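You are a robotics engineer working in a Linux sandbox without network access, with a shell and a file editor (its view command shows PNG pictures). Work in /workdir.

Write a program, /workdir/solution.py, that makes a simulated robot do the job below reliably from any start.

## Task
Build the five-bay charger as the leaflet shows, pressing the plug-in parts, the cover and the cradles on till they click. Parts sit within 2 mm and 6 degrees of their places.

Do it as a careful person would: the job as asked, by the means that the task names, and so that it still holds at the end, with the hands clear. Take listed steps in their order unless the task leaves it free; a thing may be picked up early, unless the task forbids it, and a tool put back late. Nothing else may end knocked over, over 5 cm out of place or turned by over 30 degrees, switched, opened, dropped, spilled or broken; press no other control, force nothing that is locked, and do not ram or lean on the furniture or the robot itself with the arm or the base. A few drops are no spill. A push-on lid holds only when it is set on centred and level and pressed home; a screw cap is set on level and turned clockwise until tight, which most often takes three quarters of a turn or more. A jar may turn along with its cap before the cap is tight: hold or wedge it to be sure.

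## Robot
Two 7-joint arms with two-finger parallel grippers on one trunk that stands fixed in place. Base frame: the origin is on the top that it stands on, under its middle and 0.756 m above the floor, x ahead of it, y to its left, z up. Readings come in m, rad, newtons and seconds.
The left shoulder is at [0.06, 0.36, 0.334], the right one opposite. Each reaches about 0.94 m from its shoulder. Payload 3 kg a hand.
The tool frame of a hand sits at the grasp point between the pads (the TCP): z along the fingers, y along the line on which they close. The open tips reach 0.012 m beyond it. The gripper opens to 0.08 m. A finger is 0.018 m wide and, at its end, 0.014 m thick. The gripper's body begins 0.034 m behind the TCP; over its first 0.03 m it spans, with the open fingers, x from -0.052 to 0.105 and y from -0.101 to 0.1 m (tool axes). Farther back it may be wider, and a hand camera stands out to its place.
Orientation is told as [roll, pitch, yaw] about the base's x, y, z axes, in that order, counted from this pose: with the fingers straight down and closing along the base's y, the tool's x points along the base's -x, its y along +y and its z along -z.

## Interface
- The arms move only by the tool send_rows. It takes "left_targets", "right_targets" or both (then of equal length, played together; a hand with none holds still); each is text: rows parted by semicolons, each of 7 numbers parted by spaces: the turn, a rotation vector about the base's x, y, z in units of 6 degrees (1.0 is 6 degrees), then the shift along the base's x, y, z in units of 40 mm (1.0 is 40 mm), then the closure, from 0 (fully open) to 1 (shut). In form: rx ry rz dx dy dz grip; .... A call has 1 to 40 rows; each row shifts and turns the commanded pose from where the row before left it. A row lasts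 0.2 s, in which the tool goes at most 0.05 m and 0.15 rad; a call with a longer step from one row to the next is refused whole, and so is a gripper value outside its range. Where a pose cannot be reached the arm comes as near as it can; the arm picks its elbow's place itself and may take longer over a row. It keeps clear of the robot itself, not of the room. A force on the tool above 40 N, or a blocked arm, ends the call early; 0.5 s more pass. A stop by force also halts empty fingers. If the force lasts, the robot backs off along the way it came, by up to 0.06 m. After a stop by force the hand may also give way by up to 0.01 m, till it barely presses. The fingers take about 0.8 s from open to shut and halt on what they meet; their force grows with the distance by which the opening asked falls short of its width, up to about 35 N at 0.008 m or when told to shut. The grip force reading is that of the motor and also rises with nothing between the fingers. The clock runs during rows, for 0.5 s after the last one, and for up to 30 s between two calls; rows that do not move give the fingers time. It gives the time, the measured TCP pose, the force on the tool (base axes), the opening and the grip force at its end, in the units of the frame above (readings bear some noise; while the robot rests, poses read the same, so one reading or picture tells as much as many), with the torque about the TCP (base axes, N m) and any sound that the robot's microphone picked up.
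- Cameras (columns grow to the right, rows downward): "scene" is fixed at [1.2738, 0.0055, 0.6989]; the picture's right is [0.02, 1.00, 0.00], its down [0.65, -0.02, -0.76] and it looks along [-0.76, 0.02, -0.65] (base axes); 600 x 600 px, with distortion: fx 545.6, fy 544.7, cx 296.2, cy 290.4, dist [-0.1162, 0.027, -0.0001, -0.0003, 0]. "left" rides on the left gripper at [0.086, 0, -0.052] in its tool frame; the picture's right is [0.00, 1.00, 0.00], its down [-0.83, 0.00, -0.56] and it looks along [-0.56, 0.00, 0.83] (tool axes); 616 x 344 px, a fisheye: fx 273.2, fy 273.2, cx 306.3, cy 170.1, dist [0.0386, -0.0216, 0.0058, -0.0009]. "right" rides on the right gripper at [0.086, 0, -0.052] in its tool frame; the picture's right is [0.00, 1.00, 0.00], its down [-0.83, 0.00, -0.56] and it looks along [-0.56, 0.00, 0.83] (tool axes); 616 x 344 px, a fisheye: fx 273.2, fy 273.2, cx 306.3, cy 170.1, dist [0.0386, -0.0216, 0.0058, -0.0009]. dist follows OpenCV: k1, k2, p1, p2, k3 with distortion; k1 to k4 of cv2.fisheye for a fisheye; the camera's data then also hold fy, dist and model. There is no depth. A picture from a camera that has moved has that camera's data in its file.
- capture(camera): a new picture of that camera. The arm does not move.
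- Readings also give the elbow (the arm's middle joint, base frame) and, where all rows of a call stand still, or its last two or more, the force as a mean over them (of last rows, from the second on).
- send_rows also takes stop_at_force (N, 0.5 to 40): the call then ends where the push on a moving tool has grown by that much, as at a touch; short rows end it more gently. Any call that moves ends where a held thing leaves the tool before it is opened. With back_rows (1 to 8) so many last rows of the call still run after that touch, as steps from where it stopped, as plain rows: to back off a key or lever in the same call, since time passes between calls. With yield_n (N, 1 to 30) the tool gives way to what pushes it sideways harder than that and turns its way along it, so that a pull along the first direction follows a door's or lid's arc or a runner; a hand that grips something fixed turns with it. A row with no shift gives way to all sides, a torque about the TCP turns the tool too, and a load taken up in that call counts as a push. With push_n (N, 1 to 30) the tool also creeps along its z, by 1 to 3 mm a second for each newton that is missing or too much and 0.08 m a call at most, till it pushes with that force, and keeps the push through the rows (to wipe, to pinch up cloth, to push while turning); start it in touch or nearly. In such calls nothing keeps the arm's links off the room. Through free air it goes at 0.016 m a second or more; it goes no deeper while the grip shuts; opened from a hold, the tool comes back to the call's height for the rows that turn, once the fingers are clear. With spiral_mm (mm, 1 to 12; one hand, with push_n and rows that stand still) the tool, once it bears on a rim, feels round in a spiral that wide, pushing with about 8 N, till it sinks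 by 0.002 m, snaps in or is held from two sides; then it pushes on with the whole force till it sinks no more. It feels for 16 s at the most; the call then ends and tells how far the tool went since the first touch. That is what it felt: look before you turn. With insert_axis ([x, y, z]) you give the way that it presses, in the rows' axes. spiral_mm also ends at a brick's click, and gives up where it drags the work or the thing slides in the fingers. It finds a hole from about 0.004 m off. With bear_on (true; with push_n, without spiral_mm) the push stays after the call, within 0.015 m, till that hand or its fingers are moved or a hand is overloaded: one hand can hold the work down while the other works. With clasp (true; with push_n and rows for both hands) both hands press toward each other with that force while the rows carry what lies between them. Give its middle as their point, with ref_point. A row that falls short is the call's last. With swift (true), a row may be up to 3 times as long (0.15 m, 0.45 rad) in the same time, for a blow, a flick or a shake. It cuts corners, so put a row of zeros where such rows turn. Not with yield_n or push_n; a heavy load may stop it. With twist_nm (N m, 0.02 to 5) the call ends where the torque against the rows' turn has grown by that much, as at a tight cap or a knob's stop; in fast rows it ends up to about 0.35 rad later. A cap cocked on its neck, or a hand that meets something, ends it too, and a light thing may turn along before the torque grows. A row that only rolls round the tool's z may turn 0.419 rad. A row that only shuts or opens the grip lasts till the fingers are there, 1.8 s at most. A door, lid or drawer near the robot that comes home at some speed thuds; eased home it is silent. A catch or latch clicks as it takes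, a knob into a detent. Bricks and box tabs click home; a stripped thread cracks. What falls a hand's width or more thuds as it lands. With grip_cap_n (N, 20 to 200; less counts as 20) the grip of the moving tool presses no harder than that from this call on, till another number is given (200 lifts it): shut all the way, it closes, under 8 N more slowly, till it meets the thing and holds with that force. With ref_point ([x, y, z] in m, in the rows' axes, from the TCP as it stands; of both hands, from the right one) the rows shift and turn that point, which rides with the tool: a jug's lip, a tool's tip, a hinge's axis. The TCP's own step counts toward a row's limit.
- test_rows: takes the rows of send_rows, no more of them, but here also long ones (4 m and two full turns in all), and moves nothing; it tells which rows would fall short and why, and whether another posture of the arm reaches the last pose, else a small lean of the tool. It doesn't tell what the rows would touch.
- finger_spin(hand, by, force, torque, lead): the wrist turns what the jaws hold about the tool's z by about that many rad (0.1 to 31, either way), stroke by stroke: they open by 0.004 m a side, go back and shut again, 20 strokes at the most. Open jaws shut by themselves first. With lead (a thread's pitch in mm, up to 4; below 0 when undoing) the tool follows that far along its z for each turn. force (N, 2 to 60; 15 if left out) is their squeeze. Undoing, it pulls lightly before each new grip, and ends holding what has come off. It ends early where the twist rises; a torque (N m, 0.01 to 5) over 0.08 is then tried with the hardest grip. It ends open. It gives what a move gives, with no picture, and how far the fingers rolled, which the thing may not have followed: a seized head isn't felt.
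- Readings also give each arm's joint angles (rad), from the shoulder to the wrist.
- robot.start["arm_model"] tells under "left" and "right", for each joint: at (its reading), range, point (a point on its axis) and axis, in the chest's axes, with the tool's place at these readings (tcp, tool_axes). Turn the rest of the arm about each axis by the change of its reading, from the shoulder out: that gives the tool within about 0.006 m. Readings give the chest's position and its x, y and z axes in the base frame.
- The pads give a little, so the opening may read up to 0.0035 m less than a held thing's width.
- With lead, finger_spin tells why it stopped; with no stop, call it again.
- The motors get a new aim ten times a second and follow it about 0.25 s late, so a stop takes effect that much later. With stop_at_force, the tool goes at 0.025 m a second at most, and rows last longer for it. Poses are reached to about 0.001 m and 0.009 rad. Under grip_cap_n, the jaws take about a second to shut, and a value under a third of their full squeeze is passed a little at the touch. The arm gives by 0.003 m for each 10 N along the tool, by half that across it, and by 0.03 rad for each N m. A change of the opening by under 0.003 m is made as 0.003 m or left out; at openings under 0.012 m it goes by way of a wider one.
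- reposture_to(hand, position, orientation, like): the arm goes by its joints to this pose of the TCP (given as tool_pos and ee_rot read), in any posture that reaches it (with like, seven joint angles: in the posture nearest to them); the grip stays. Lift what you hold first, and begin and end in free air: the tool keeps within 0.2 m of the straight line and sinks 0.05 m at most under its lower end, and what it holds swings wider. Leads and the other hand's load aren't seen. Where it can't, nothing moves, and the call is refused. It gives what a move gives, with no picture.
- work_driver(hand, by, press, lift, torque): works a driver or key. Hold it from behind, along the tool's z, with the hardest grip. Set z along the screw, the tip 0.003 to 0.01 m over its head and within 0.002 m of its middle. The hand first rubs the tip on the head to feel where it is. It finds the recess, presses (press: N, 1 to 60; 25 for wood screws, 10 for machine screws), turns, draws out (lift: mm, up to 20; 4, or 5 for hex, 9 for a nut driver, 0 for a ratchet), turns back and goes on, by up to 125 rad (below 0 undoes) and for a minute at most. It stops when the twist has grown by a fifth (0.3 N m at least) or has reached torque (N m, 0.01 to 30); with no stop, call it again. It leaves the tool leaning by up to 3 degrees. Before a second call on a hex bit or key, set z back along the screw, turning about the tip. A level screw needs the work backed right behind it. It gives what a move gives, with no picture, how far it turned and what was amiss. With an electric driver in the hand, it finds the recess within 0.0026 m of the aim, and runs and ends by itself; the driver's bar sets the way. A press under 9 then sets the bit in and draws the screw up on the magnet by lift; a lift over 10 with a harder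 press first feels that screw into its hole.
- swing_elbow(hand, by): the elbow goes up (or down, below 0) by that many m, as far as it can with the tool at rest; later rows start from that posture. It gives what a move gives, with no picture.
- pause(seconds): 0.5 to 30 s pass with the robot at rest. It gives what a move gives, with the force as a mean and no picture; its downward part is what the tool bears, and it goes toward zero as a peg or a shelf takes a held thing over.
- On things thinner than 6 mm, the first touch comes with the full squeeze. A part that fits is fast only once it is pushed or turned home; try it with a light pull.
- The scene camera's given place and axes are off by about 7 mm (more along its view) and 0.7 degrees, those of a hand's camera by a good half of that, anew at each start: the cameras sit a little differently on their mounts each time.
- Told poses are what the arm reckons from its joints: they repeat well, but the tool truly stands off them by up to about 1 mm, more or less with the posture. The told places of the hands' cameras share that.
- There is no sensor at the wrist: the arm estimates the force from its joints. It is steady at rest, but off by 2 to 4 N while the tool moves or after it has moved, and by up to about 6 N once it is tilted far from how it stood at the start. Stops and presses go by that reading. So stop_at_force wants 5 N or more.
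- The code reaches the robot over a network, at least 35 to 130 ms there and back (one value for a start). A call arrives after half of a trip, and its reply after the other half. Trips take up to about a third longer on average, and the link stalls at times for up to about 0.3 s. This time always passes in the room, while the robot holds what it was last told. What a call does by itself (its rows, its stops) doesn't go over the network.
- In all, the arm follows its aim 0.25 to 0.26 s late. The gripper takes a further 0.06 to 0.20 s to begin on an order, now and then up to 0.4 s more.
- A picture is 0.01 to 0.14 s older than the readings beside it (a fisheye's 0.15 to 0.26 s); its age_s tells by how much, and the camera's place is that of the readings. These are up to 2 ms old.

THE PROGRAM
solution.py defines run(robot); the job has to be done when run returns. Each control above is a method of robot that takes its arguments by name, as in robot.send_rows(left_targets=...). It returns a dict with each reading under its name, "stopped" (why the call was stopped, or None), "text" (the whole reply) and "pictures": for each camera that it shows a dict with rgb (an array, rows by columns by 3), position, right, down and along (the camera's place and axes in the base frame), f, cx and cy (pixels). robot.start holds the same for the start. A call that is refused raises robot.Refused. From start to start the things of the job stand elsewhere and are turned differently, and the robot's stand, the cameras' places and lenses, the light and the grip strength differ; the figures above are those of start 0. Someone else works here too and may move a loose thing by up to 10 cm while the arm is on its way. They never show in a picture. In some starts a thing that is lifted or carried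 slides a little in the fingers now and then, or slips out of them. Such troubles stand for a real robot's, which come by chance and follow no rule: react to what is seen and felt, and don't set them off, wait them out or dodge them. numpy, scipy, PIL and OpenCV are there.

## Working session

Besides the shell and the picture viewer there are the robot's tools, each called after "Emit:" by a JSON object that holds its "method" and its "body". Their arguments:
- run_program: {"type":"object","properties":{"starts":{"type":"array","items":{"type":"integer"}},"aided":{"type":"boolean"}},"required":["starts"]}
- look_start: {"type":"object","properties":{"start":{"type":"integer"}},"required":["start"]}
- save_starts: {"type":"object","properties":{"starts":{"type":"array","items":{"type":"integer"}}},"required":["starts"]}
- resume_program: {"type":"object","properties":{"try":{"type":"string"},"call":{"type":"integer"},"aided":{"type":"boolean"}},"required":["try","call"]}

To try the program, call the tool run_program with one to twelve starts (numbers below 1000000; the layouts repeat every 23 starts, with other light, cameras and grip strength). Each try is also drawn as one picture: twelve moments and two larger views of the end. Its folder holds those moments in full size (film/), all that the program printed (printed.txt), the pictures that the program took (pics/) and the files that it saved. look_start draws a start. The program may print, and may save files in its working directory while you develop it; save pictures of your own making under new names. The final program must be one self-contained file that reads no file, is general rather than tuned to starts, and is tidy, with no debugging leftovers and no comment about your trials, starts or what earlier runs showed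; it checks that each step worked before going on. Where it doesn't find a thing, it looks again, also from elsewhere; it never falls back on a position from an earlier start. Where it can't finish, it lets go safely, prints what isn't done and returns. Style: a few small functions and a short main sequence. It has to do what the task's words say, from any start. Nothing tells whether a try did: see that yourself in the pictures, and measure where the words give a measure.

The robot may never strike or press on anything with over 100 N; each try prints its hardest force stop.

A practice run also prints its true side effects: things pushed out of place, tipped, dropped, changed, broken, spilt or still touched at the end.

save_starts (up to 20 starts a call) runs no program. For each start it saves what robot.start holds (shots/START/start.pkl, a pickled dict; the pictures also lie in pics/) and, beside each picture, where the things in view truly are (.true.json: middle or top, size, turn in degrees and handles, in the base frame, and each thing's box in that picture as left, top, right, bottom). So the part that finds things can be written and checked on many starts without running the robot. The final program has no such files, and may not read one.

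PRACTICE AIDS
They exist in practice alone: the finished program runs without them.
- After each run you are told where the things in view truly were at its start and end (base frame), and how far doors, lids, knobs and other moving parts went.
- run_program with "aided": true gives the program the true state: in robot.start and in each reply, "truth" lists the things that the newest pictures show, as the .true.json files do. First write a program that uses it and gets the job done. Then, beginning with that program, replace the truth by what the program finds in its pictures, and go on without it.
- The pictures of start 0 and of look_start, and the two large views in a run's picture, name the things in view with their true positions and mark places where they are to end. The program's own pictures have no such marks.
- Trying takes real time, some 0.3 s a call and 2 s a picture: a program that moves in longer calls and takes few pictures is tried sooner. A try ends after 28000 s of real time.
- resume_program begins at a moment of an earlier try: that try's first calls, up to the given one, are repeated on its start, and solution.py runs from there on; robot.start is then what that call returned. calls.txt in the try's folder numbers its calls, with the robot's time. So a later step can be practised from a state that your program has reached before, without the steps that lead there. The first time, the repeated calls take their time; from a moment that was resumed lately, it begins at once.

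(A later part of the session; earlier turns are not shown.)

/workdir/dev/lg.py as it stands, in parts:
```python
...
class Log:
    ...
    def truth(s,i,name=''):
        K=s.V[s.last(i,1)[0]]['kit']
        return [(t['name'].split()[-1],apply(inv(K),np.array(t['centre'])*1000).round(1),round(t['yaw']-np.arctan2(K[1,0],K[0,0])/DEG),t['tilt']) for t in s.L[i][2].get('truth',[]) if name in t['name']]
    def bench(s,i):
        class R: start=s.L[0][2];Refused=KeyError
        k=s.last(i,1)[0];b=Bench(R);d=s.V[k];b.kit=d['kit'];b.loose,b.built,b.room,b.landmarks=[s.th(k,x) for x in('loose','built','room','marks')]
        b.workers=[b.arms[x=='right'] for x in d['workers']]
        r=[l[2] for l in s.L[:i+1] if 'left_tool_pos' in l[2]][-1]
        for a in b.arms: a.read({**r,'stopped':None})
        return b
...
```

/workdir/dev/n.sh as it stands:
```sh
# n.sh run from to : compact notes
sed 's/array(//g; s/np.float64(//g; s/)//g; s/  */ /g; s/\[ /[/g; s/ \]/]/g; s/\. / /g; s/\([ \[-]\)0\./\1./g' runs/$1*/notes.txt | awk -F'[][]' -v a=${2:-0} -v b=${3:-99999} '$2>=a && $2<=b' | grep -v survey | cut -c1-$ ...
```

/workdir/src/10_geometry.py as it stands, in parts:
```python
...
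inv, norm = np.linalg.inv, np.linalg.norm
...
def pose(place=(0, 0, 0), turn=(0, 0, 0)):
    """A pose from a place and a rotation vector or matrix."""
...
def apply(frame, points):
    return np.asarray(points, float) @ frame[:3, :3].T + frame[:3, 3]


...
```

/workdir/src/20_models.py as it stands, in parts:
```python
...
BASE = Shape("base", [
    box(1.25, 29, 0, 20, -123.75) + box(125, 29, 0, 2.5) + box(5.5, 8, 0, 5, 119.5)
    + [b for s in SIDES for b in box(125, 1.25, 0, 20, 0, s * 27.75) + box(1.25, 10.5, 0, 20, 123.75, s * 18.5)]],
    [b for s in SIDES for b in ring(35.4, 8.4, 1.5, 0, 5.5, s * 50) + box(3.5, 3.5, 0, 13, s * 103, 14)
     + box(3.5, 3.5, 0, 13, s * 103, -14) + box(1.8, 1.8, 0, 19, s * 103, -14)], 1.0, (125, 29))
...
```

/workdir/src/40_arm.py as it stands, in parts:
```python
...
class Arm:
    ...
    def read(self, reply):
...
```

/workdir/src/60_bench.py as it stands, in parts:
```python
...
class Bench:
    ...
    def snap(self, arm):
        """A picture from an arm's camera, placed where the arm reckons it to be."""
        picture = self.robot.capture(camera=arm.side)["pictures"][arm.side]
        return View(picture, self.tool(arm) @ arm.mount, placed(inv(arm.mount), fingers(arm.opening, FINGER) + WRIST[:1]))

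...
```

```bash
cd /workdir; bash dev/n.sh 012_start2 490 99999 200 | grep -v "\] load\|\] line" | cut -c1-170; for r in 0 2 3 5 8 13 14 17; do echo == $r; grep -h '!!T\|TROUBLE\|time\|REFUSED' runs/012_start$r/notes.txt | sed 's/  */ /g' | cut -c1-170; done
```

```text
[490] SEATED contact block [-.81 -.42 -.07 .39 .05 .44] .71
[496] inspect contact block [229.32 -57.85 5.96] 16 ([229.9, -54.6, 6.], .69
[496] plan 13.200734 left 14.0 [0 0 -9.] tilt [0, 0] [196.92 185.33 6.] [0 1 .]
[499] last look [.08 -.03 .08 .01 -.22 .24] .57 .69
[501] gripped 14.0 13.1 [.23 .06 -.1] [-.8 -1.3 1.5]
[514] inspect contact block [199.8 179.64 6.18] 16 ([199.8, 179.9, 6.1], .68
[514] plan 8.626589 left 14.0 [1.5 0 -14.] tilt [50, 40] [92 6 21.6] [0 0 1.]
[519] last look [.04 .09 .06 .74 -.25 .22] .55 .68
[521] gripped 14.0 12.8 [.53 .33 -.22] [-.6 .2 .6]
[531] down [-.21 -.28 .06 .03 .26 .93] [-.7 -.3 1.6]
[532] TEXT ['heard: snap'] {'stopped': None, 'heard': 'snap'}
[532] push [.04 -.11 .1 1.63 -.74 -1.77] [-8.3 1.6 30.6] snap
[541] SEATED contact block [.06 -.77 -.99 .46 .19 -.01] .69
[547] inspect contact block [256.51 -97.45 -2.94] 16 ([256.7, -93.9, -3.], .74
[547] plan 17.61331 left 14.0 [-4.5 0 -9.] tilt [0, 0] [196.92 185.33 6.] [0 1 .]
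[550] last look [-.02 -.2 .02 -.21 -.15 .19] .64 .74
[552] gripped 14.0 13.1 [-.65 -.65 .03] [-.2 -1.1 1.9]
[567] inspect contact block [199.6 180.52 6.16] 16 ([198.7, 179.7, 6.1], .67
[567] plan 12.720936 left 14.0 [3 0 -14.] tilt [50, 30] [300 -15.52 8.95] [0 .17 .98]
[572] last look [-.03 .02 -.01 .32 -.13 .21] .53 .67
[574] gripped 14.0 12.8 [-.13 .04 -.75] [-1.3 1.6 .]
[580] TEXT ["stopped in row 13 (left hand: the force on the tool changed by as much as was asked; the commanded pose now lies on the row's line, as far along as the tool 
[591] inspect contact block [299.52 -16.89 19.4] 16 ([298.3, -36.4, 6.1], .63
[591] plan 17.22242 left 14.0 [0 0 -9.] tilt [0, 0] [196.92 185.33 6.] [0 1 .]
[594] last look [-.08 -.03 .07 .08 -.1 .12] .54 .63
[596] gripped 14.0 13.1 [.39 -.62 .07] [-.5 -1.2 1.8]
[609] inspect contact block [199.66 180.09 6.02] 16 ([199.3, 180.2, 6.1], .68
[609] plan 12.720822 left 14.0 [3 0 -14.] tilt [50, 30] [300 -15.52 8.95] [0 .17 .98]
[614] last look [.06 .04 .18 1.08 -.11 .14] .6 .68
[616] gripped 14.0 12.8 [-.7 .46 -.5] [-.7 1.2 1.4]
[622] TEXT ["stopped in row 13 (left hand: the force on the tool changed by as much as was asked; the commanded pose now lies on the row's line, as far along as the tool 
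[633] inspect contact block [300.08 -16.35 20.11] 16 ([292.8, -10.8, 20.3], .44
[633] plan 4.3860707 left 12.0 [0 0 -9.] tilt [0, 0] [0 6 21.6] [0 0 1.]
[636] last look [-.18 -.07 .02 -.27 .58 .27] .16 .44
[636] TROUBLE the contact block no longer lies where it was
[645] inspect contact block [292.81 -10.79 20.28] 16 ([296.1, -14.1, 14.2], .7
[645] plan 4.5122466 left 12.0 [0 0 -10.] tilt [1, 0] [-46 6 21.6] [0 0 1.]
[648] last look [.17 .11 .07 -.11 .08 -.09] .61 .7
[650] gripped 12.0 11.2 [.6 .08 .54] [.1 -2.9 3.]
[662] down [-.1 .16 .15 .21 -.31 1.53] [-3.3 -.3 8.3]
[663] TEXT ['heard: snap'] {'stopped': None, 'heard': 'snap'}
[663] push [-.21 .03 .15 .61 -.01 .23] [-11.5 3.9 30.3] snap
[672] SEATED contact block [-.51 .41 .25 -.07 .06 .51] .69
[678] inspect contact block [311.96 26.99 6.01] 16 ([310.8, 31.1, 7.2], .62
[678] plan 9.136203 left 14.0 [4.5 0 -12.] tilt [50, 30] [0 6 21.6] [0 0 1.]
[681] last look [-.06 -.04 .07 .19 -.27 .04] .63 .62
[683] gripped 14.0 13.1 [-.21 .29 -.08] [-.7 -2.6 3.]
[693] TEXT ["stopped in row 13 (left hand: the force on the tool changed by as much as was asked; the commanded pose now lies on the row's line, as far along as the tool 
[693] down [-.7 -1.04 .12 .27 .73 4.14] [-1.8 -1.9 3.3]
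[694] push [-1.15 -2 .02 .17 1.03 2.54] [-11.2 2.3 30.3] 
[695] push [-1.15 -2 -.03 .17 1.03 2.44] [-11 2.5 30.1] 
[706] SEATED contact block [-.92 -1.43 -1.02 .07 .2 1.34] .68
[706] TROUBLE the contact block is not home
[713] inspect contact block [.07 6.2 29.09] 16 ([1.2, 5.4, 29.1], .68
[713] plan 4.5081053 left 12.0 [0 0 -9.] tilt [1, 0] [0 6 21.6] [0 0 1.]
[716] last look [-.05 -.14 .03 -.18 .29 .19] .73 .68
[718] gripped 12.0 11.2 [.47 .1 .66] [-1.5 -.8 2.]
[726] TEXT ["stopped in row 13 (left hand: the force on the tool changed by as much as was asked; the commanded pose now lies on the row's line, as far along as the tool 
[726] down [-.09 -.38 .32 .47 -.33 1.94] [-1.6 -1.1 1.7]
[727] TEXT ['heard: snap'] {'stopped': None, 'heard': 'snap'}
[727] push [-.09 -.38 .32 .67 -.13 .44] [-10.2 2.7 29.4] snap
[736] SEATED contact block [-.33 -1.21 .55 .02 .03 .4] .67
[742] inspect cover [-25.64 190.03 13.92] 16 ([-26.9, 187.4, 13.7], .7
[742] plan 5.9097643 left 64.0 [-6 0 -11.] tilt [1, 0] [0 0 20.] [0 0 1.]
[745] last look [.25 -.12 -.02 .91 .49 -.83] .51 .7
[747] gripped 64.0 63.0 [.25 -.39 .75] [-2.8 -1.7 3.2]
[755] down [.29 .15 .05 .19 -.27 .53] [-3.1 1.2 6.1]
[756] TEXT ['heard: snap'] {'stopped': None, 'heard': 'snap'}
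[756] push [.04 -.16 .05 .79 -.97 -3.07] [-12.8 1.9 28.2] snap
[765] SEATED cover [-3.86 -.17 .1 .53 -1.03 .24] .69
[771] inspect cradle [-139.28 -61.39 13.] 16 ([-138.5, -62.8, 14.4], .57
[771] plan 4.39997 left 48.0 [0 0 -8.] tilt [0, 0] [92 0 36.] [0 0 1.]
[774] last look [-.24 .29 .04 .48 .36 .46] .57 .57
[776] gripped 48.0 47.4 [1.3 .3 .72] [-1.8 -.7 3.2]
[784] TEXT ["stopped in row 11 (left hand: the force on the tool changed by as much as was asked; the commanded pose now lies on the row's line, as far along as the tool 
[784] down [.01 .33 .26 -.45 -.18 2.47] [-2.2 -1.7 2.5]
[785] TEXT ['heard: snap'] {'stopped': None, 'heard': 'snap'}
[785] push [-.26 .18 -.09 -.05 -.68 .97] [-13.4 .5 29.8] snap
[794] SEATED cradle [.44 -.43 .22 -.18 -.12 1.05] .64
[800] inspect cradle [-215.17 65.64 14.47] 16 ([-215.3, 61.6, 14.2], .73
[800] plan 4.3981423 left 38.0 [0 0 -8.] tilt [0, 0] [-92 0 36.] [0 0 1.]
[805] last look [-.05 -.01 -.02 .07 -.62 .1] .78 .73
[807] gripped 38.0 37.1 [-.34 .48 .34] [-1.1 -1.9 2.6]
[815] down [-.1 -.03 .51 -.56 -.11 1.9] [-2.5 -1.3 8.7]
[816] TEXT ['heard: snap'] {'stopped': None, 'heard': 'snap'}
[816] push [-.19 .04 .45 -.26 -.11 .6] [-9.9 5.7 29.5] snap
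[825] SEATED cradle [-.35 .04 .52 -.09 -.27 .57] .62
[831] inspect cradle [-248.93 -21.47 14.5] 16 ([-248.2, -22.8, 14.4], .59
[831] plan 4.3981476 left 38.0 [0 0 -8.] tilt [0, 0] [0 0 36.] [0 0 1.]
[834] last look [.15 -.05 -.11 -.1 .14 -.21] .68 .59
[836] gripped 38.0 37.1 [.13 .16 -.39] [-2.3 .3 2.8]
[844] TEXT ["stopped in row 12 (left hand: the force on the tool changed by as much as was asked; the commanded pose now lies on the row's line, as far along as the tool 
[844] down [-.29 -.02 -.04 .27 .22 4.35] [-2.3 -.6 2.]
[845] push [-.24 -.13 -.04 .37 .22 4.15] [-12.8 6.4 30.4] 
[846] push [-.46 -.4 -.04 -.03 .52 1.85] [-15.8 5.3 29.8] 
[855] SEATED cradle [-.42 .32 -.25 .1 -.18 2.08] .61
[855] TROUBLE the cradle is not home
[861] inspect cradle [.1 -.18 46.58] 16 ([.9, -.8, 46.8], .63
[861] plan 4.5217543 left 48.0 [0 0 -8.] tilt [1, 0] [46 0 36.] [0 0 1.]
[864] last look [.14 .06 .26 .15 .07 -.24] .67 .63
[866] gripped 48.0 47.4 [.3 .18 -.21] [-1.5 -1.7 2.1]
[876] down [.09 -.16 .22 .27 -1.08 2.72] [-.5 -1.7 8.6]
[877] TEXT ['heard: snap'] {'stopped': None, 'heard': 'snap'}
[877] push [-.11 -.22 .1 .67 -.78 1.32] [-9.2 2.5 28.3] snap
[886] SEATED cradle [-.41 .15 .44 .25 -.1 1.1] .67
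[892] inspect cradle [-306.12 -85.27 10.09] 16 ([-304.7, -86.7, 11.2], .58
[892] plan 4.9239826 left 48.0 [0 0 -11.] tilt [20, 10] [0 0 36.] [0 0 1.]
[895] last look [-.13 .15 -.2 -.07 -.74 -.18] .56 .58
[897] gripped 48.0 47.7 [.29 .13 .41] [-.4 0 1.4]
[907] down [-.08 -.4 -.46 .35 -.14 1.96] [-1.2 -1.3 7.2]
[908] TEXT ['heard: snap'] {'stopped': None, 'heard': 'snap'}
[908] push [-.18 -.61 -.42 1.25 -.44 .16] [-8.9 2.3 28.1] snap
[917] SEATED cradle [.26 6.68 -.13 -.57 2.09 -1.65] .47
[917] TROUBLE the cradle is not home
[923] inspect cradle [-.57 2.09 42.85] 16 ([.9, -.4, 45.7], .75
[923] plan 4.6087866 left 48.0 [0 0 -8.] tilt [0, 0] [0 0 36.] [0 0 1.]
[926] last look [.19 0 .08 -.28 -.21 -.6] .69 .75
[928] gripped 48.0 47.7 [.42 -.11 .94] [-2.3 -2.6 2.2]
[938] down [.04 .12 -.17 .44 -.36 .86] [-1.7 -.8 2.2]
[939] push [0 .07 -.17 .64 -.36 .56] [-11.6 4.3 25.6] 
[940] push [-.07 -.02 -.22 .74 -.26 .56] [-11.8 4.6 25.5] 
[949] SEATED cradle [-.23 .05 .17 .14 -.1 .98] .65
[949] TROUBLE the cradle is not home
[955] inspect cradle [.14 -.1 45.48] 16 ([.1, -.6, 45.5], .65
[955] plan 4.932514 left 48.0 [0 0 -8.] tilt [0, 0] [0 0 36.] [0 0 1.]
[958] last look [.1 -.15 -.11 -.37 -.2 -.26] .72 .65
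[960] gripped 48.0 47.4 [-.48 -.67 -.23] [-.4 -1.8 2.5]
[972] TEXT ["stopped in row 11 (left hand: the force on the tool changed by as much as was asked; the commanded pose now lies on the row's line, as far along as the tool 
[972] down [.3 -.61 -.01 .6 -1.33 4.44] [-.9 -1.9 -.1]
[973] push [.15 -.71 -.29 1.1 -1.83 4.04] [-9.5 3.7 27.7] 
[974] push [.15 -.71 -.18 1.3 -1.73 3.94] [-8.5 3.3 25.3] 
[983] SEATED cradle [-.52 2.97 .51 -1.25 -.39 3.56] .44
[983] TROUBLE the cradle is not home
[989] inspect cradle [-1.25 -.39 48.06] 16 ([.2, -1 , 49.5], .64
[989] plan 5.154358 left 48.0 [0 0 -10.] tilt [11, 10] [-46 0 36.] [0 0 1.]
[992] last look [-.15 -.7 -.19 -.58 1.47 -.75] .73 .64
[994] gripped 48.0 47.7 [.45 .44 .77] [-1.2 -2 1.7]
[1002] TEXT ["stopped in row 11 (left hand: the force on the tool changed by as much as was asked; the commanded pose now lies on the row's line, as far along as the tool
[1002] down [-1.11 .29 .02 -.41 -.07 5.25] [-1.2 -2.6 -.8]
[1003] TEXT ['the left tool went since the first touch: [.0008, -.0003, .0]'] {'stopped': None, 'the left tool went since the first touch': [.0008, -.0003, .0]}
[1003] spiral [-.88 .06 -4.69 .59 -.47 5.55] [-.6 -.9 7.9]
[1003] TROUBLE the cradle does not go into its seat
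[1008] TEXT ["stopped in row 4 (left hand: the force on the tool changed by as much as was asked; the commanded pose now lies on the row's line, as far along as the tool 
[1011] time 1999.15 378.7
== 0
[108] load [ 0.02 -0.02 0.01 0. 0.02 -0. ] 0.68 15.2 !!T[-1.7 -1.1 0.8] -0
[260] load [ 0.04 -0.03 -0.07 -0.02 0.08 -0.03] 0.58 12.6 !!T[-1.8 1.1 1. ] -0
[460] TROUBLE there is no way to grip the contact block
[467] TROUBLE there is no way to grip the contact block
[474] TROUBLE there is no way to grip the contact block
[481] TROUBLE there is no way to grip the contact block
[483] time 1099.14 209.23
== 2
[169] TROUBLE the circuit board slipped out of the fingers
[225] TROUBLE the controller module slipped out of the fingers
[309] TROUBLE no loose controller module is to be seen
[374] TROUBLE the controller module is not home
[389] load [-0.1 1.28 0.08 0.26 0.03 0.37] 0.67 21.1 !!T[-0.5 0.2 -0.5] 5
[391] load [-0.09 0.3 0.07 -0.02 0. -0.02] 0.65 21.1 !!T[-0.4 -0.7 0.1] 4
[621] load [ 0.01 2.03 -0.04 0.13 0.16 0.19] 0.41 12.8 !!T[-0.1 -1.4 -1.5] -2
[636] TROUBLE the contact block no longer lies where it was
[688] load [ 0.02 -0.87 -0.02 0.81 0.02 1.13] 0.48 12.8 !!T[ 0.4 -2.4 -0.2] 0
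[690] load [ 0. -1.11 0.01 0.13 -0.11 0.17] 0.57 12.8 !!T[ 0.9 -2.2 -0.5] 0
[692] load [ 0.01 -1.04 0.01 0.09 -0.09 0.11] 0.53 12.8 !!T[ 0.6 -3. -0.3] 0
[706] TROUBLE the contact block is not home
[781] load [-0.15 0.62 0.04 -0.25 -0.04 -0.29] 0.73 47.4 !!T[ 2.5 -1.4 -1.2] -1
[783] load [-0.08 0. -0. -0.02 0.01 0.02] 0.69 47.4 !!T[ 1.6 -1. -0.9] -0
[855] TROUBLE the cradle is not home
[917] TROUBLE the cradle is not home
[949] TROUBLE the cradle is not home
[983] TROUBLE the cradle is not home
[1003] TROUBLE the cradle does not go into its seat
[1011] time 1999.15 378.7
== 3
[113] load [0.02 0.02 0.01 0. 0.01 0. ] 0.71 15.1 !!T[-1.9 -0.6 -0.7] -0
[234] REFUSED reposture_to it found no way there; nothing moved
[235] TROUBLE the left arm refused a move: it found no way there; nothing moved
[292] REFUSED reposture_to it found no way there; nothing moved
[293] TROUBLE the left arm refused a move: it found no way there; nothing moved
[385] REFUSED reposture_to it found no way there; nothing moved
[386] TROUBLE the right arm refused a move: it found no way there; nothing moved
[408] REFUSED reposture_to it found no way there; nothing moved
[409] TROUBLE the right arm refused a move: it found no way there; nothing moved
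[434] load [-0.02 3.82 -0.01 0.24 -0.05 0.32] 0.63 11.0 !!T[-0.6 -0.6 -0.4] 5
[437] REFUSED reposture_to it found no way there; nothing moved
[438] TROUBLE the right arm refused a move: it found no way there; nothing moved
[487] load [ 0.02 4.11 0.02 -0.08 0.06 -0.09] 0.7 12.8 !!T[-0.9 -0.6 -1.1] 4
[524] TROUBLE the contact block is not home
[575] load [0. 2.92 0.02 0.17 0.08 0.23] 0.63 12.8 !!T[-0.7 -1.1 -3.4] 3
[576] TROUBLE the contact block slipped out of the fingers
[790] TROUBLE the cradle slipped out of the fingers
[829] time 1593.57 255.2
== 5
[201] load [ 0.01 -0.74 -0.02 -0.04 0.01 -0.05] 0.43 12.6 !!T[-0.2 0.4 4. ] 176
[203] load [ 0.03 0.39 -0.01 0.06 0.13 0.07] 0.35 12.6 !!T[0.4 0.6 4.8] 176
[215] TROUBLE the controller module is not home
[230] load [-0.05 -1.05 0.04 0.01 0.01 0. ] 0.54 21.0 !!T[-0.3 0.5 4.9] 177
[232] load [-0.07 -0.97 0.05 -0.07 -0.02 -0.08] 0.54 21.0 !!T[-0.1 0.5 4.9] 176
[244] TROUBLE the controller module is not home
[259] load [-0.08 -0.4 0.07 0.29 -0. 0.35] 0.6 21.0 !!T[-0.1 0.3 5.1] 177
[261] load [-0.09 -0.76 0.07 -0.04 0.01 -0.05] 0.47 21.0 !!T[0.3 0. 4.8] 176
[263] load [-0.07 -0.26 0.06 -0.01 0. -0.02] 0.49 21.0 !!T[0.1 0.2 4.6] 176
[265] load [-0.08 -0.26 0.06 -0.01 -0.02 -0.01] 0.55 21.0 !!T[0.1 0.1 4.7] 176
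[277] TROUBLE the controller module is not home
[292] load [-0.08 -0.8 0.06 0.21 0.02 0.28] 0.6 21.3 !!T[ 0.4 -0.5 4.9] 177
[294] load [-0.07 -1.14 0.06 -0.07 0.07 -0.1 ] 0.45 21.3 !!T[0.4 0.5 4.8] 176
[296] load [-0.06 0.22 0.05 0.03 0.05 0.03] 0.38 21.3 !!T[0.7 0.1 4.4] 176
[298] load [-0.07 0.17 0.06 0.01 0.05 0.01] 0.49 21.3 !!T[0.4 0.1 4.6] 175
[300] load [-0.04 0.46 0.03 0.03 -0.01 0.04] 0.44 21.3 !!T[ 0.5 -0.3 4.9] 177
[312] TROUBLE the controller module is not home
[314] time 766.05 122.59
== 8
[106] load [ 0.01 -1.47 -0.07 -0.24 -0.08 -0.34] 0.54 15.2 !!T[-1.6 -0.5 -1.2] -0
[187] TROUBLE there is no way to grip the controller module
[194] TROUBLE there is no way to grip the controller module
[201] TROUBLE there is no way to grip the controller module
[208] TROUBLE there is no way to grip the controller module
[210] time 555.2 111.58
== 13
[148] load [ 0.01 0.26 0.05 -0.17 -0.2 -0.19] 0.6 14.9 !!T[ 1.5 -0.2 -1.5] -0
[265] load [-0. -0.42 -0. -0.1 0.02 -0.13] 0.43 12.5 !!T[ 2.4 -0.8 -0.1] -0
[296] load [ 0. -0.63 -0.02 -0.1 0.06 -0.14] 0.41 12.7 !!T[ 0. -2.2 -0.5] 0
[298] load [ 0.01 -0.86 -0.02 0.03 -0.01 0.03] 0.39 12.7 !!T[ 0.3 -2.5 0.1] -0
[347] load [ 0.01 -0.06 -0. -0.26 -0.03 -0.36] 0.41 12.7 !!T[-1.6 -1.3 0.7] 1
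[353] load [ 0.01 -0.37 -0.01 0.02 0.02 0.02] 0.41 12.7 !!T[-1.3 -1.9 0.7] 1
[481] load [ 0.01 -0.65 -0. -0. -0. -0.01] 0.57 10.8 !!T[ 1.8 -1. -1.3] -1
[545] load [ 0.09 -0.11 -0.09 -0.05 -0.04 -0.05] 0.52 37.0 !!T[ 1.8 0.3 -1.4] -0
[691] time 1358.33 230.97
== 14
[176] load [-0.03 -3.53 0.04 -0.08 0.02 0.07] 0.42 13.7 !!T[ 0.8 -0.4 -1.4] -3
[178] load [ 0.01 -2.29 0.03 -0.06 0.01 -0.01] 0.34 13.7 !!T[-0.1 -0.5 -2.7] 1
[207] load [ 0.03 -3.05 -0.02 -0.31 0. -0.44] 0.59 21.2 !!T[ 0.3 2.4 -1. ] 4
[209] load [-0.07 -0.78 0.05 -0.05 0. -0.08] 0.41 21.2 !!T[1. 2.5 0. ] 9
[223] TROUBLE the controller module is not home
[238] load [-0.08 2.44 0.06 0.44 0.08 0.62] 0.47 20.9 !!T[ 0. 1.3 -1.8] -0
[240] load [-0.05 -3.3 0.03 0.16 -0.03 0.22] 0.63 20.9 !!T[-1. 1.1 -1.7] -2
[242] load [-0.04 -0.66 0.04 0.01 0.09 0.01] 0.67 20.9 !!T[ 0.5 1.6 -1.9] 1
[254] TROUBLE the controller module is not home
[275] load [-0.06 0.07 0.04 0.01 -0.01 0.01] 0.65 21.2 !!T[ 0.2 2.2 -0.4] 3
[287] TROUBLE the controller module is not home
[304] load [-0.04 0.04 0.03 -0. -0. 0.01] 0.85 21.2 !!T[ 0.1 -0.1 -0.9] 4
[306] load [-0.03 -0.04 0.02 -0.01 -0.01 0. ] 0.84 21.2 !!T[ 0.7 0.6 -0.7] 4
[310] load [-0.03 -0.06 0.02 -0.01 -0. -0. ] 0.82 21.2 !!T[ 0.7 -0.4 -1.4] 4
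[323] TROUBLE the controller module is not home
[325] time 707.04 104.34
== 17
[98] TROUBLE there is no way to grip the ballast bar
[105] TROUBLE there is no way to grip the ballast bar
[111] TROUBLE there is no way to grip the ballast bar
[117] TROUBLE there is no way to grip the ballast bar
[118] time 435.28 100.64
```

```bash
cd /workdir; cat > /tmp/a.py <<'E'
exec(open('/workdir/dev/lg.py').read())
G=Log('012_start2')
for i in (745,750,754,755,756,757,758,759,761,763,765,784,794,825,855,886,917,949,983,1001,1003,1005,1008,1010):
    T=G.truth(i)
    print(i,G.L[i][0],[(n,c.tolist(),y,t) for n,c,y,t in T if n in('cover','board','inlet','base')])
print([t for t in G.L[765][2]['truth']][:3])
E
python3 /tmp/a.py; ls runs/012_start2 runs/012_start2/film
```

```text
745 capture [('inlet', [121.2, -0.7, 10.6], 0, 0), ('board', [0.3, -0.0, 16.6], 0, 0), ('cover', [-27.0, 188.0, 12.6], -176, 0)]
750 reposture_to [('inlet', [121.2, -0.7, 10.6], 0, 0), ('board', [0.3, -0.0, 16.6], 0, 0), ('cover', [0.3, -0.0, 84.6], 0, 1), ('base', [0.3, -0.0, 8.6], 0, 0)]
754 capture [('inlet', [121.3, -1.2, 10.7], 0, 0), ('board', [0.4, -0.4, 16.7], 0, 0), ('cover', [-0.4, -1.0, 32.7], 0, 0), ('base', [0.4, -0.4, 8.7], 0, 0)]
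755 send_rows [('inlet', [120.7, -0.4, 10.7], 0, 0), ('board', [0.4, -0.4, 16.7], 0, 0), ('cover', [-0.4, -1.0, 25.7], 0, 0), ('base', [0.4, -0.4, 8.7], 0, 0)]
756 send_rows [('inlet', [120.7, -0.4, 10.7], 0, 0), ('board', [0.4, -0.4, 15.7], 0, 0), ('cover', [0.4, -0.4, 24.7], 0, 0), ('base', [0.4, -0.4, 8.7], 0, 0)]
757 send_rows [('inlet', [120.7, -0.4, 10.7], 0, 0), ('board', [0.4, -0.4, 16.7], 0, 0), ('cover', [0.4, -0.4, 24.7], 0, 0), ('base', [0.4, -0.4, 8.7], 0, 0)]
758 send_rows [('inlet', [120.7, -0.4, 10.7], 0, 0), ('board', [0.4, -0.4, 16.7], 0, 0), ('cover', [0.4, -0.4, 24.7], 0, 0), ('base', [0.4, -0.4, 8.7], 0, 0)]
759 reposture_to [('inlet', [120.7, -0.4, 10.7], 0, 0), ('board', [0.4, -0.4, 16.7], 0, 0), ('cover', [0.4, -0.4, 24.7], 0, 0), ('base', [0.4, -0.4, 8.7], 0, 0)]
761 capture [('inlet', [120.7, -0.2, 11.1], 0, 0), ('board', [0.4, -0.2, 17.1], 0, 0), ('cover', [0.4, -0.2, 25.1], 0, 0), ('base', [0.4, -0.2, 9.1], 0, 0)]
763 capture [('inlet', [121.0, -0.1, 11.3], 0, 0), ('board', [0.8, -0.3, 17.3], 0, 0), ('cover', [0.8, -0.3, 25.3], 0, 0), ('base', [0.8, -0.3, 9.3], 0, 0)]
765 capture [('inlet', [121.0, -0.2, 11.3], 0, 0), ('board', [0.8, -0.4, 17.3], 0, 0), ('cover', [0.8, -0.4, 25.3], 0, 0), ('base', [0.8, -0.4, 9.3], 0, 0)]
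784 send_rows [('inlet', [121.6, -1.2, 11.8], 0, 0), ('board', [1.4, -1.7, 17.8], 0, 0), ('cover', [1.4, -1.7, 25.8], 0, 0), ('base', [1.4, -1.7, 9.8], 0, 0)]
794 capture [('inlet', [121.4, -0.7, 11.4], 0, 0), ('board', [0.5, -0.2, 17.4], 0, 0), ('cover', [0.5, -0.2, 25.4], 0, 0), ('base', [0.5, -0.2, 9.4], 0, 0)]
825 capture [('inlet', [120.9, -0.4, 11.5], 0, 0), ('board', [0.7, -0.6, 17.5], 0, 0), ('cover', [0.7, -0.6, 25.5], 0, 0), ('base', [0.7, -0.6, 9.5], 0, 0)]
855 capture [('inlet', [121.3, -1.1, 11.7], 0, 0), ('board', [0.4, -0.4, 17.7], 0, 0), ('cover', [0.4, -0.4, 25.7], 0, 0), ('base', [0.4, -0.4, 9.7], 0, 0)]
886 capture [('inlet', [121.6, -1.4, 11.5], 0, 0), ('board', [0.7, -0.8, 17.5], 0, 0), ('cover', [0.7, -0.8, 25.5], 0, 0), ('base', [0.7, -0.8, 9.5], 0, 0)]
917 capture [('inlet', [121.3, -1.5, 11.4], 0, 0), ('board', [0.5, -0.8, 17.4], 0, 0), ('cover', [0.5, -0.8, 25.4], 0, 0), ('base', [0.5, -0.8, 9.4], 0, 0)]
949 capture [('inlet', [120.6, -1.8, 11.0], 0, 0), ('board', [-0.2, -1.2, 17.0], 0, 0), ('cover', [-0.2, -1.2, 25.0], 0, 0), ('base', [-0.2, -1.2, 9.0], 0, 0)]
983 capture [('inlet', [121.7, -1.8, 18.9], 0, 2), ('board', [1.6, -0.8, 20.9], 0, 2), ('cover', [0.8, -1.4, 28.9], 0, 2), ('base', [1.6, -0.8, 12.9], 0, 2)]
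1001 capture [('inlet', [75.8, -0.9, 21.1], 0, 1), ('board', [-44.4, -1.0, 25.1], 0, 0), ('cover', [-45.8, -0.8, 34.1], 0, 1), ('base', [-45.0, -0.2, 18.1], 0, 0)]
1003 send_rows [('inlet', [73.3, -10.6, 12.1], -4, 2), ('board', [-46.6, -1.5, 22.1], -4, 2), ('cover', [-46.6, -1.5, 30.1], -4, 2), ('base', [-46.6, -1.5, 14.1], -4, 2)]
1005 reposture_to [('inlet', [121.0, 1.9, 41.1], 1, 1), ('board', [0.6, 0.4, 46.1], 1, 1), ('cover', [-0.1, 1.2, 54.1], 1, 1), ('base', [-0.1, 1.2, 38.1], 1, 1)]
1008 send_rows [('inlet', [120.2, 0.9, 19.1], 1, 2), ('board', [-0.1, 0.9, 21.1], 1, 2), ('cover', [-0.9, 0.3, 29.1], 1, 2), ('base', [-0.1, 0.9, 13.1], 1, 2)]
1010 send_rows [('inlet', [120.2, 0.9, 19.1], 1, 2), ('board', [-0.1, 0.9, 21.1], 1, 2), ('cover', [-0.9, 0.3, 29.1], 1, 2), ('base', [-0.1, 0.9, 13.1], 1, 2)]
[{'name': 'power inlet', 'centre': [0.66, 0.205, 0.019], 'size': [0.014, 0.022, 0.015], 'yaw': 51.0, 'tilt': 0, 'foot_top_z': [0.012, 0.027]}, {'name': 'charger circuit board', 'centre': [0.585, 0.111, 0.025], 'size': [0.218, 0.04, 0.009], 'yaw': 51.0, 'tilt': 0, 'foot_top_z': [0.02, 0.029]}, {'name': 'contact block', 'centre': [0.552, 0.079, 0.036], 'size': [0.014, 0.012, 0.024], 'yaw': 51.0, 'tilt': 0, 'foot_top_z': [0.024, 0.048]}]
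runs/012_start2:
calls.txt
film
film.png
log.pkl
notes.txt
pics
printed.txt
solution.py

runs/012_start2/film:
00_0s.png
01_29s.png
02_109s.png
03_156s.png
04_236s.png
05_331s.png
06_539s.png
07_763s.png
08_942s.png
09_1099s.png
10_1355s.png
11_1538s.png
```

```bash
cd /workdir
bash dev/n.sh 012_start17 0 99 200; grep survey runs/012_start17/notes.txt | sed 's/array(//g; s/np.float64(//g; s/)//g; s/  */ /g'; bash dev/n.sh 012_start0 440 462 200;  bash dev/n.sh 012_start8 180 188 200; bash dev/n.sh 012_start5 160 216 200; grep survey runs/012_start5/notes.txt | sed 's/array(//g; s/np.float64(//g; s/)//g; s/  */ /g'; bash dev/n.sh 012_start14 155 224 200
```

```text
[17] cal right .51 [-0 -0 0 .59 1.01 1.07] [0 0 -.01 3.07 9.28 14.05]
[30] cal left .48 [0 -0 -0 -.14 -.14 .23] [0 0 -0 .02 -.07 .34]
[66] inspect power inlet [-229.75 -74.81 7.31] 16 ([-230 , -74.9, 7.1], .66
[66] plan 7.060421 right 14.0 [1.5 0 -11.] tilt [20, 20] [120.9 0 5.] [0 0 1.]
[70] last look [-.17 .03 .21 -.01 -.05 .1] .72 .66
[72] gripped 14.0 12.7 [-.37 .1 .21] [.6 .4 .7]
[77] load [0 -.95 -.05 -.08 -.12 -.09] .83 12.7 T[.7 -.1 -.8] -1
[77] line [.71 .01 -.29 -.5 -.62 -12.59]
[79] load [-.03 -.22 .01 -.05 -0 -.06] .62 12.7 T[.9 .5 -.8] 0
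[79] line [.51 .1 .1 .57 -.29 .45]
[81] load [-.05 .07 .04 -.01 .02 -.01] .62 12.7 T[.2 -.1 .1] 2
[81] line [-.17 -.23 .05 .04 -.19 .28]
[82] down [.11 .26 -.05 .28 .17 .11] [.7 1 3.7]
[83] push [.12 .21 -.07 1.08 .27 .31] [.5 .8 9.7] 
[92] SEATED power inlet [-.12 1.77 -.01 .26 -.19 -.15] .63
[98] inspect ballast bar [-156.37 255.18 -.95] 16 ([-116 , 255.9, -4.], .45
[98] TROUBLE there is no way to grip the ballast bar
[60] survey ('circuit board', [ 0., 93., 12.], 0.72 ('cover', [-46., 177., 14.], 0.61 ('cradle', [-316., -23., 14.], 0.7 ('cradle', [-321., 133., 14.], 0.69 ('cradle', [-244., 4., 14.], 0.66 ('cradle', [-180., -23., 14.], 0.6 ('cradle', [ 74., -84., 11.], 0.6 ('power inlet', [-230., -75., 7.], 0.72 ('contact block', [144., -62., 6.], 0.65 ('contact block', [151., 46., 6.], 0.63 ('contact block', [249., 102., 6.], 0.63 ('contact block', [379., 79., -3.], 0.57 ('contact block', [188., 69., 6.], 0.54 ('ballast bar', [228., 198., 5.], 0.78 ('ballast bar', [-156., 255., -1.], 0.45 ('controller module', [338., 146., 7.], 0.63
[441] load [-.13 .23 .02 -.08 -.14 -.13] .61 11.1 T[-.1 -.7 -.8] 1
[441] line [-.19 .13 .08 -.99 .34 -.15]
[443] load [-.06 -.1 .01 .02 -.05 .02] .6 11.1 T[.5 -.8 -.4] -0
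[443] line [.14 -.06 .13 .51 -.31 .96]
[444] down [-.15 -.03 -.13 -.2 -.53 1.84] [-2.2 1.2 4.8]
[445] TEXT ['heard: snap'] {'stopped': None, 'heard': 'snap'}
[445] push [-.23 -.31 -.07 0 -.43 -.16] [-12 8.3 29.3] snap
[454] SEATED contact block [-.2 .14 .18 -.03 .1 .49] .73
[460] inspect contact block [275.29 -94.42 -2.96] 16 ([275.2, -93.6, -3.], .74
[460] TROUBLE there is no way to grip the contact block
[181] SEATED circuit board [.38 .02 .06 .35 -.04 .11] .66
[187] inspect controller module [100.82 -99.29 1.94] 16 ([102.1, -93.2, 2.], .5
[187] TROUBLE there is no way to grip the controller module
[160] inspect circuit board [.02 92.99 11.9] 16 ([-.1, 93.1, 11.9], .7
[160] plan 4.2563143 left 14.6 [0 0 -10.] tilt [0, 0] [0 0 13.] [0 0 1.]
[163] last look [-.09 .09 -.1 .08 .11 .22] .48 .7
[165] gripped 14.6 13.8 [.12 -.26 .21] [-1.2 .3 -.3]
[168] load [.09 .22 .03 .02 -.14 .04] .39 13.8 T[-.2 .3 -.5] -0
[168] line [-.31 .12 -.02 -.1 -.78 -12.77]
[170] load [-.04 .74 0 -.03 -0 -.01] .39 13.8 T[-.5 -.4 -1.] -1
[170] line [-.7 -.22 -.02 .39 -.87 -.01]
[172] load [.04 -.6 .07 -.04 .02 -.01] .33 13.8 T[-.6 -.1 -1.3] 0
[172] line [.59 -.15 .02 .15 .8 .9]
[174] load [-.01 -2.74 -.05 .01 -0 -.01] .33 13.8 T[-.6 -.1 -1.8] -2
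[174] line [2.93 .17 -.01 -.45 .11 -.62]
[175] down [-2.2 -1.95 .01 .1 .88 .51] [-1.1 .2 3.4]
[176] push [-2.13 -2.04 -.05 .2 .68 .31] [-1.5 1.4 9.8] 
[185] SEATED circuit board [.31 -.06 .07 .34 0 .04] .62
[191] inspect controller module [382.85 30.52 -6.34] 16 ([384.4, 30.6, -7.6], .69
[191] plan 6.5888367 left 14.0 [0 0 -14.] tilt [21, 20] [-23 -11 21.6] [0 0 1.]
[194] last look [-.09 .01 .01 -.03 -.08 .27] .39 .69
[196] gripped 14.0 12.6 [.28 -.38 -.11] [-1.8 .3 1.3]
[201] load [.01 -.74 -.02 -.04 .01 -.05] .43 12.6 !!T[-.2 .4 4.] 176
[201] line [-.13 -.92 .09 .5 -.78 -12.4]
[203] load [.03 .39 -.01 .06 .13 .07] .35 12.6 !!T[.4 .6 4.8] 176
[203] line [-.09 .59 .07 .27 -.26 .77]
[204] down [.24 -.34 .02 .01 -.08 .78] [-2.1 1.4 5.1]
[205] push [.33 -.63 -.17 .81 -.18 -.92] [-10.1 5.8 29.8] 
[206] push [.34 -.63 -.05 1.01 -.08 -.92] [-10 5.8 29.7] 
[215] SEATED controller module [-1.54 1.48 1.39 1.06 -.12 .48] .55
[215] TROUBLE the controller module is not home
[61] survey ('circuit board', [ 0., 93., 12.], 0.74 ('cover', [ 0., 177., 14.], 0.68 ('cradle', [-105., -71., 14.], 0.69 ('cradle', [-316., -21., 14.], 0.65 ('cradle', [-205., 54., 9.], 0.62 ('cradle', [-356., 141., 12.], 0.53 ('cradle', [-319., -87., 10.], 0.43 ('power inlet', [-269., 95., 7.], 0.76 ('contact block', [255., -1., 6.], 0.63 ('contact block', [258., -47., 6.], 0.61 ('contact block', [41., 50., 6.], 0.6 ('contact block', [259., 79., 6.], 0.57 ('contact block', [162., -62., 6.], 0.56 ('ballast bar', [-232., 201., 5.], 0.74 ('ballast bar', [228., 176., 5.], 0.7 ('controller module', [383., 31., -6.], 0.63
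[160] SEATED ballast bar [-.23 -.09 .04 .3 -.39 .51] .8
[166] inspect circuit board [-.08 93.13 12.14] 16 ([-.2, 93.4, 12.2], .78
[166] plan 4.256308 left 14.6 [0 0 -10.] tilt [0, 0] [0 0 13.] [0 0 1.]
[169] last look [-.07 -.07 -.01 -.11 .04 -.02] .56 .78
[171] gripped 14.6 13.7 [.51 .39 .33] [-1.7 -2.3 1.3]
[174] load [-.04 .12 .06 -.52 -.14 -.46] .49 13.7 T[1 -.8 -1.5] -0
[174] line [-.15 .01 .03 -.27 -.58 -12.28]
[176] load [-.03 -3.53 .04 -.08 .02 .07] .42 13.7 !!T[.8 -.4 -1.4] -3
[176] line [3.34 .01 .01 -.08 .6 .2]
[178] load [.01 -2.29 .03 -.06 .01 -.01] .34 13.7 !!T[-.1 -.5 -2.7] 1
[178] line [2.49 .07 -.08 .13 -.84 -1.33]
[180] load [-.02 6.01 -.05 -.11 -.01 .04] .46 13.7 T[.5 -.6 -.7] -1
[180] line [-5.78 -.09 -.08 .62 -.34 1.11]
[181] TEXT ["stopped in row 12 (left hand: the force on the tool changed by as much as was asked; the commanded pose now lies on the row's line, as far along as the tool got"] {'stopped': "stopped in 
[181] down [5.15 3.43 .08 .07 -1.04 1.65] [-1.4 0 1.1]
[182] push [4.96 3.3 .08 .27 -.64 -.75] [-4.6 .9 10.7] 
[191] SEATED circuit board [-.07 -.03 -.01 .01 -.4 .18] .68
[197] inspect controller module [343.39 -68.21 7.01] 16 ([342.2, -67.2, 6.7], .61
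[197] plan 6.105177 left 22.0 [1.5 0 -8.] tilt [33, 40] [-23 -11 21.6] [0 0 1.]
[200] last look [.05 -.05 -.02 -.96 -.11 .31] .45 .61
[202] gripped 22.0 21.2 [.8 .04 .65] [-.2 -2.8 1.1]
[207] load [.03 -3.05 -.02 -.31 0 -.44] .59 21.2 !!T[.3 2.4 -1.] 4
[207] line [2.92 -.02 -.66 -.23 -1.21 -11.73]
[209] load [-.07 -.78 .05 -.05 0 -.08] .41 21.2 !!T[1 2.5 .] 9
[209] line [.84 .04 .52 .1 -.09 -.99]
[210] TEXT ["stopped in row 11 (left hand: the force on the tool changed by as much as was asked; the commanded pose now lies on the row's line, as far along as the tool got"] {'stopped': "stopped in 
[210] down [-.72 -.54 -.52 .15 .24 5.96] [.8 -1.6 .7]
[211] TEXT ['the left tool went since the first touch: [.0025, -.0006, -.0034]', 'stopped in row 5 (left hand: it sank and bears again, or is held from two sides; the commanded pose is now the measure
[211] spiral [-.97 .15 -.36 2.55 -.46 2.56] [.1 -3.2 -1.3]
[212] TEXT ['heard: snap'] {'stopped': None, 'heard': 'snap'}
[212] push [-.67 .1 -.27 3.55 -1.86 .26] [-9.1 1.1 30.] snap
[223] SEATED controller module [6.25 1.29 -.85 .37 -.58 1.07] .7
[223] TROUBLE the controller module is not home
```

```bash
cd /workdir; cat > dev/slide.py <<'E'
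# centre of the held part in the tool frame, through each hold
exec(open('/workdir/dev/lg.py').read())
for run in sys.argv[1:]:
    G=Log(run);print('==',run);cur=[]
    def flush():
        if len(cur)>2:
            P=np.array([c[2] for c in cur]);d=norm(P-P[:1],axis=1)
            if d.max()>2.2: print(cur[0][1],cur[0][0],P[0].round(1),' '.join('%d%s:%s'%(c[0],c[3],str((c[2]-P[0]).round().astype(int)).replace('  ',' ')) for c in cur[1:]))
        cur.clear()
    for i,(n,k,r) in enumerate(G.L):
        if 'left_tool_pos' not in r or 'truth' not in r: continue
        got=None
        for s in('left','right'):
            if r[s+'_grasp_force']>12:
                T=pose(np.array(r[s+'_tool_pos'])*1000,Rotation.from_euler('xyz',r[s+'_ee_rot']).as_matrix()*(-1,1,-1))
                c=min([(norm(np.array(t['centre'])*1000-T[:3,3]),t['name'],t) for t in r['truth'] if 'base' not in t['name'] and (not cur or t['name'].endswith(cur[0][1]))] or [(99,)],key=lambda x:x[0])
                if c[0]<30: got=(i,c[1].split()[-1],apply(inv(T),np.array(c[2]['centre'])*1000),'')
        if got and 'push_n' not in k: cur.append(got)
        else: flush()
E
python3 dev/slide.py 012_start{0,2,3,5,8,13,14,17} 011_start6; python3 - <<'E'
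exec(open('/workdir/dev/lg.py').read())
for s in (0,2,3,5,8,13,14,17):
    G=Log('012_start%d'%s);print(s,[max(l[2].get(a+'_grasp_force',0) for l in G.L) for a in('left','right')])
E
```

```text
== 012_start0
== 012_start2
block 683 [-6.6  0.6 11.5] 684:[ 1 -1 0] 685:[1 0 0] 686:[ 1 -1 2] 687:[ 1 -1 2] 689:[ 1 -1 2] 691:[ 1 -1 2] 693:[ 1 -1 3]
== 012_start3
block 503 [-0.9  0.2 10.3] 504:[1 0 0] 505:[0 1 0] 506:[ 1 0 -1] 507:[ 1 -1 0] 509:[ 1 0 -1] 511:[2 0 0] 513:[ 2 -1 -1]
block 570 [-1.2 -0.2 14.9] 571:[1 0 0] 572:[1 1 0] 573:[-1 1 2] 574:[-2 1 2] 576:[-6 1 4]
== 012_start5
bar 103 [-1.  -0.3 13. ] 104:[0 0 0] 105:[0 0 0] 106:[1 1 1] 107:[1 1 0] 109:[2 1 1] 111:[1 0 0]
bar 134 [-1.7  0.3 12.8] 135:[0 0 1] 136:[0 0 0] 137:[2 1 1] 138:[2 1 0] 140:[2 1 0] 142:[2 0 1] 144:[2 1 0]
== 012_start8
== 012_start13
== 012_start14
bar 138 [ 0.9 -0.9 12.7] 139:[-1 0 0] 140:[-1 1 0] 141:[-1 1 1] 142:[-1 2 2] 144:[-1 1 1] 146:[0 1 1] 148:[-1 1 1] 150:[-1 1 1]
== 012_start17
== 011_start6
0 [35.8, 0.2]
2 [30.7, 0.3]
3 [30.8, 30.7]
5 [33.7, 0.2]
8 [38.5, 0.2]
13 [42.7, 42.3]
14 [37.6, 0.2]
17 [0.2, 36.4]
```

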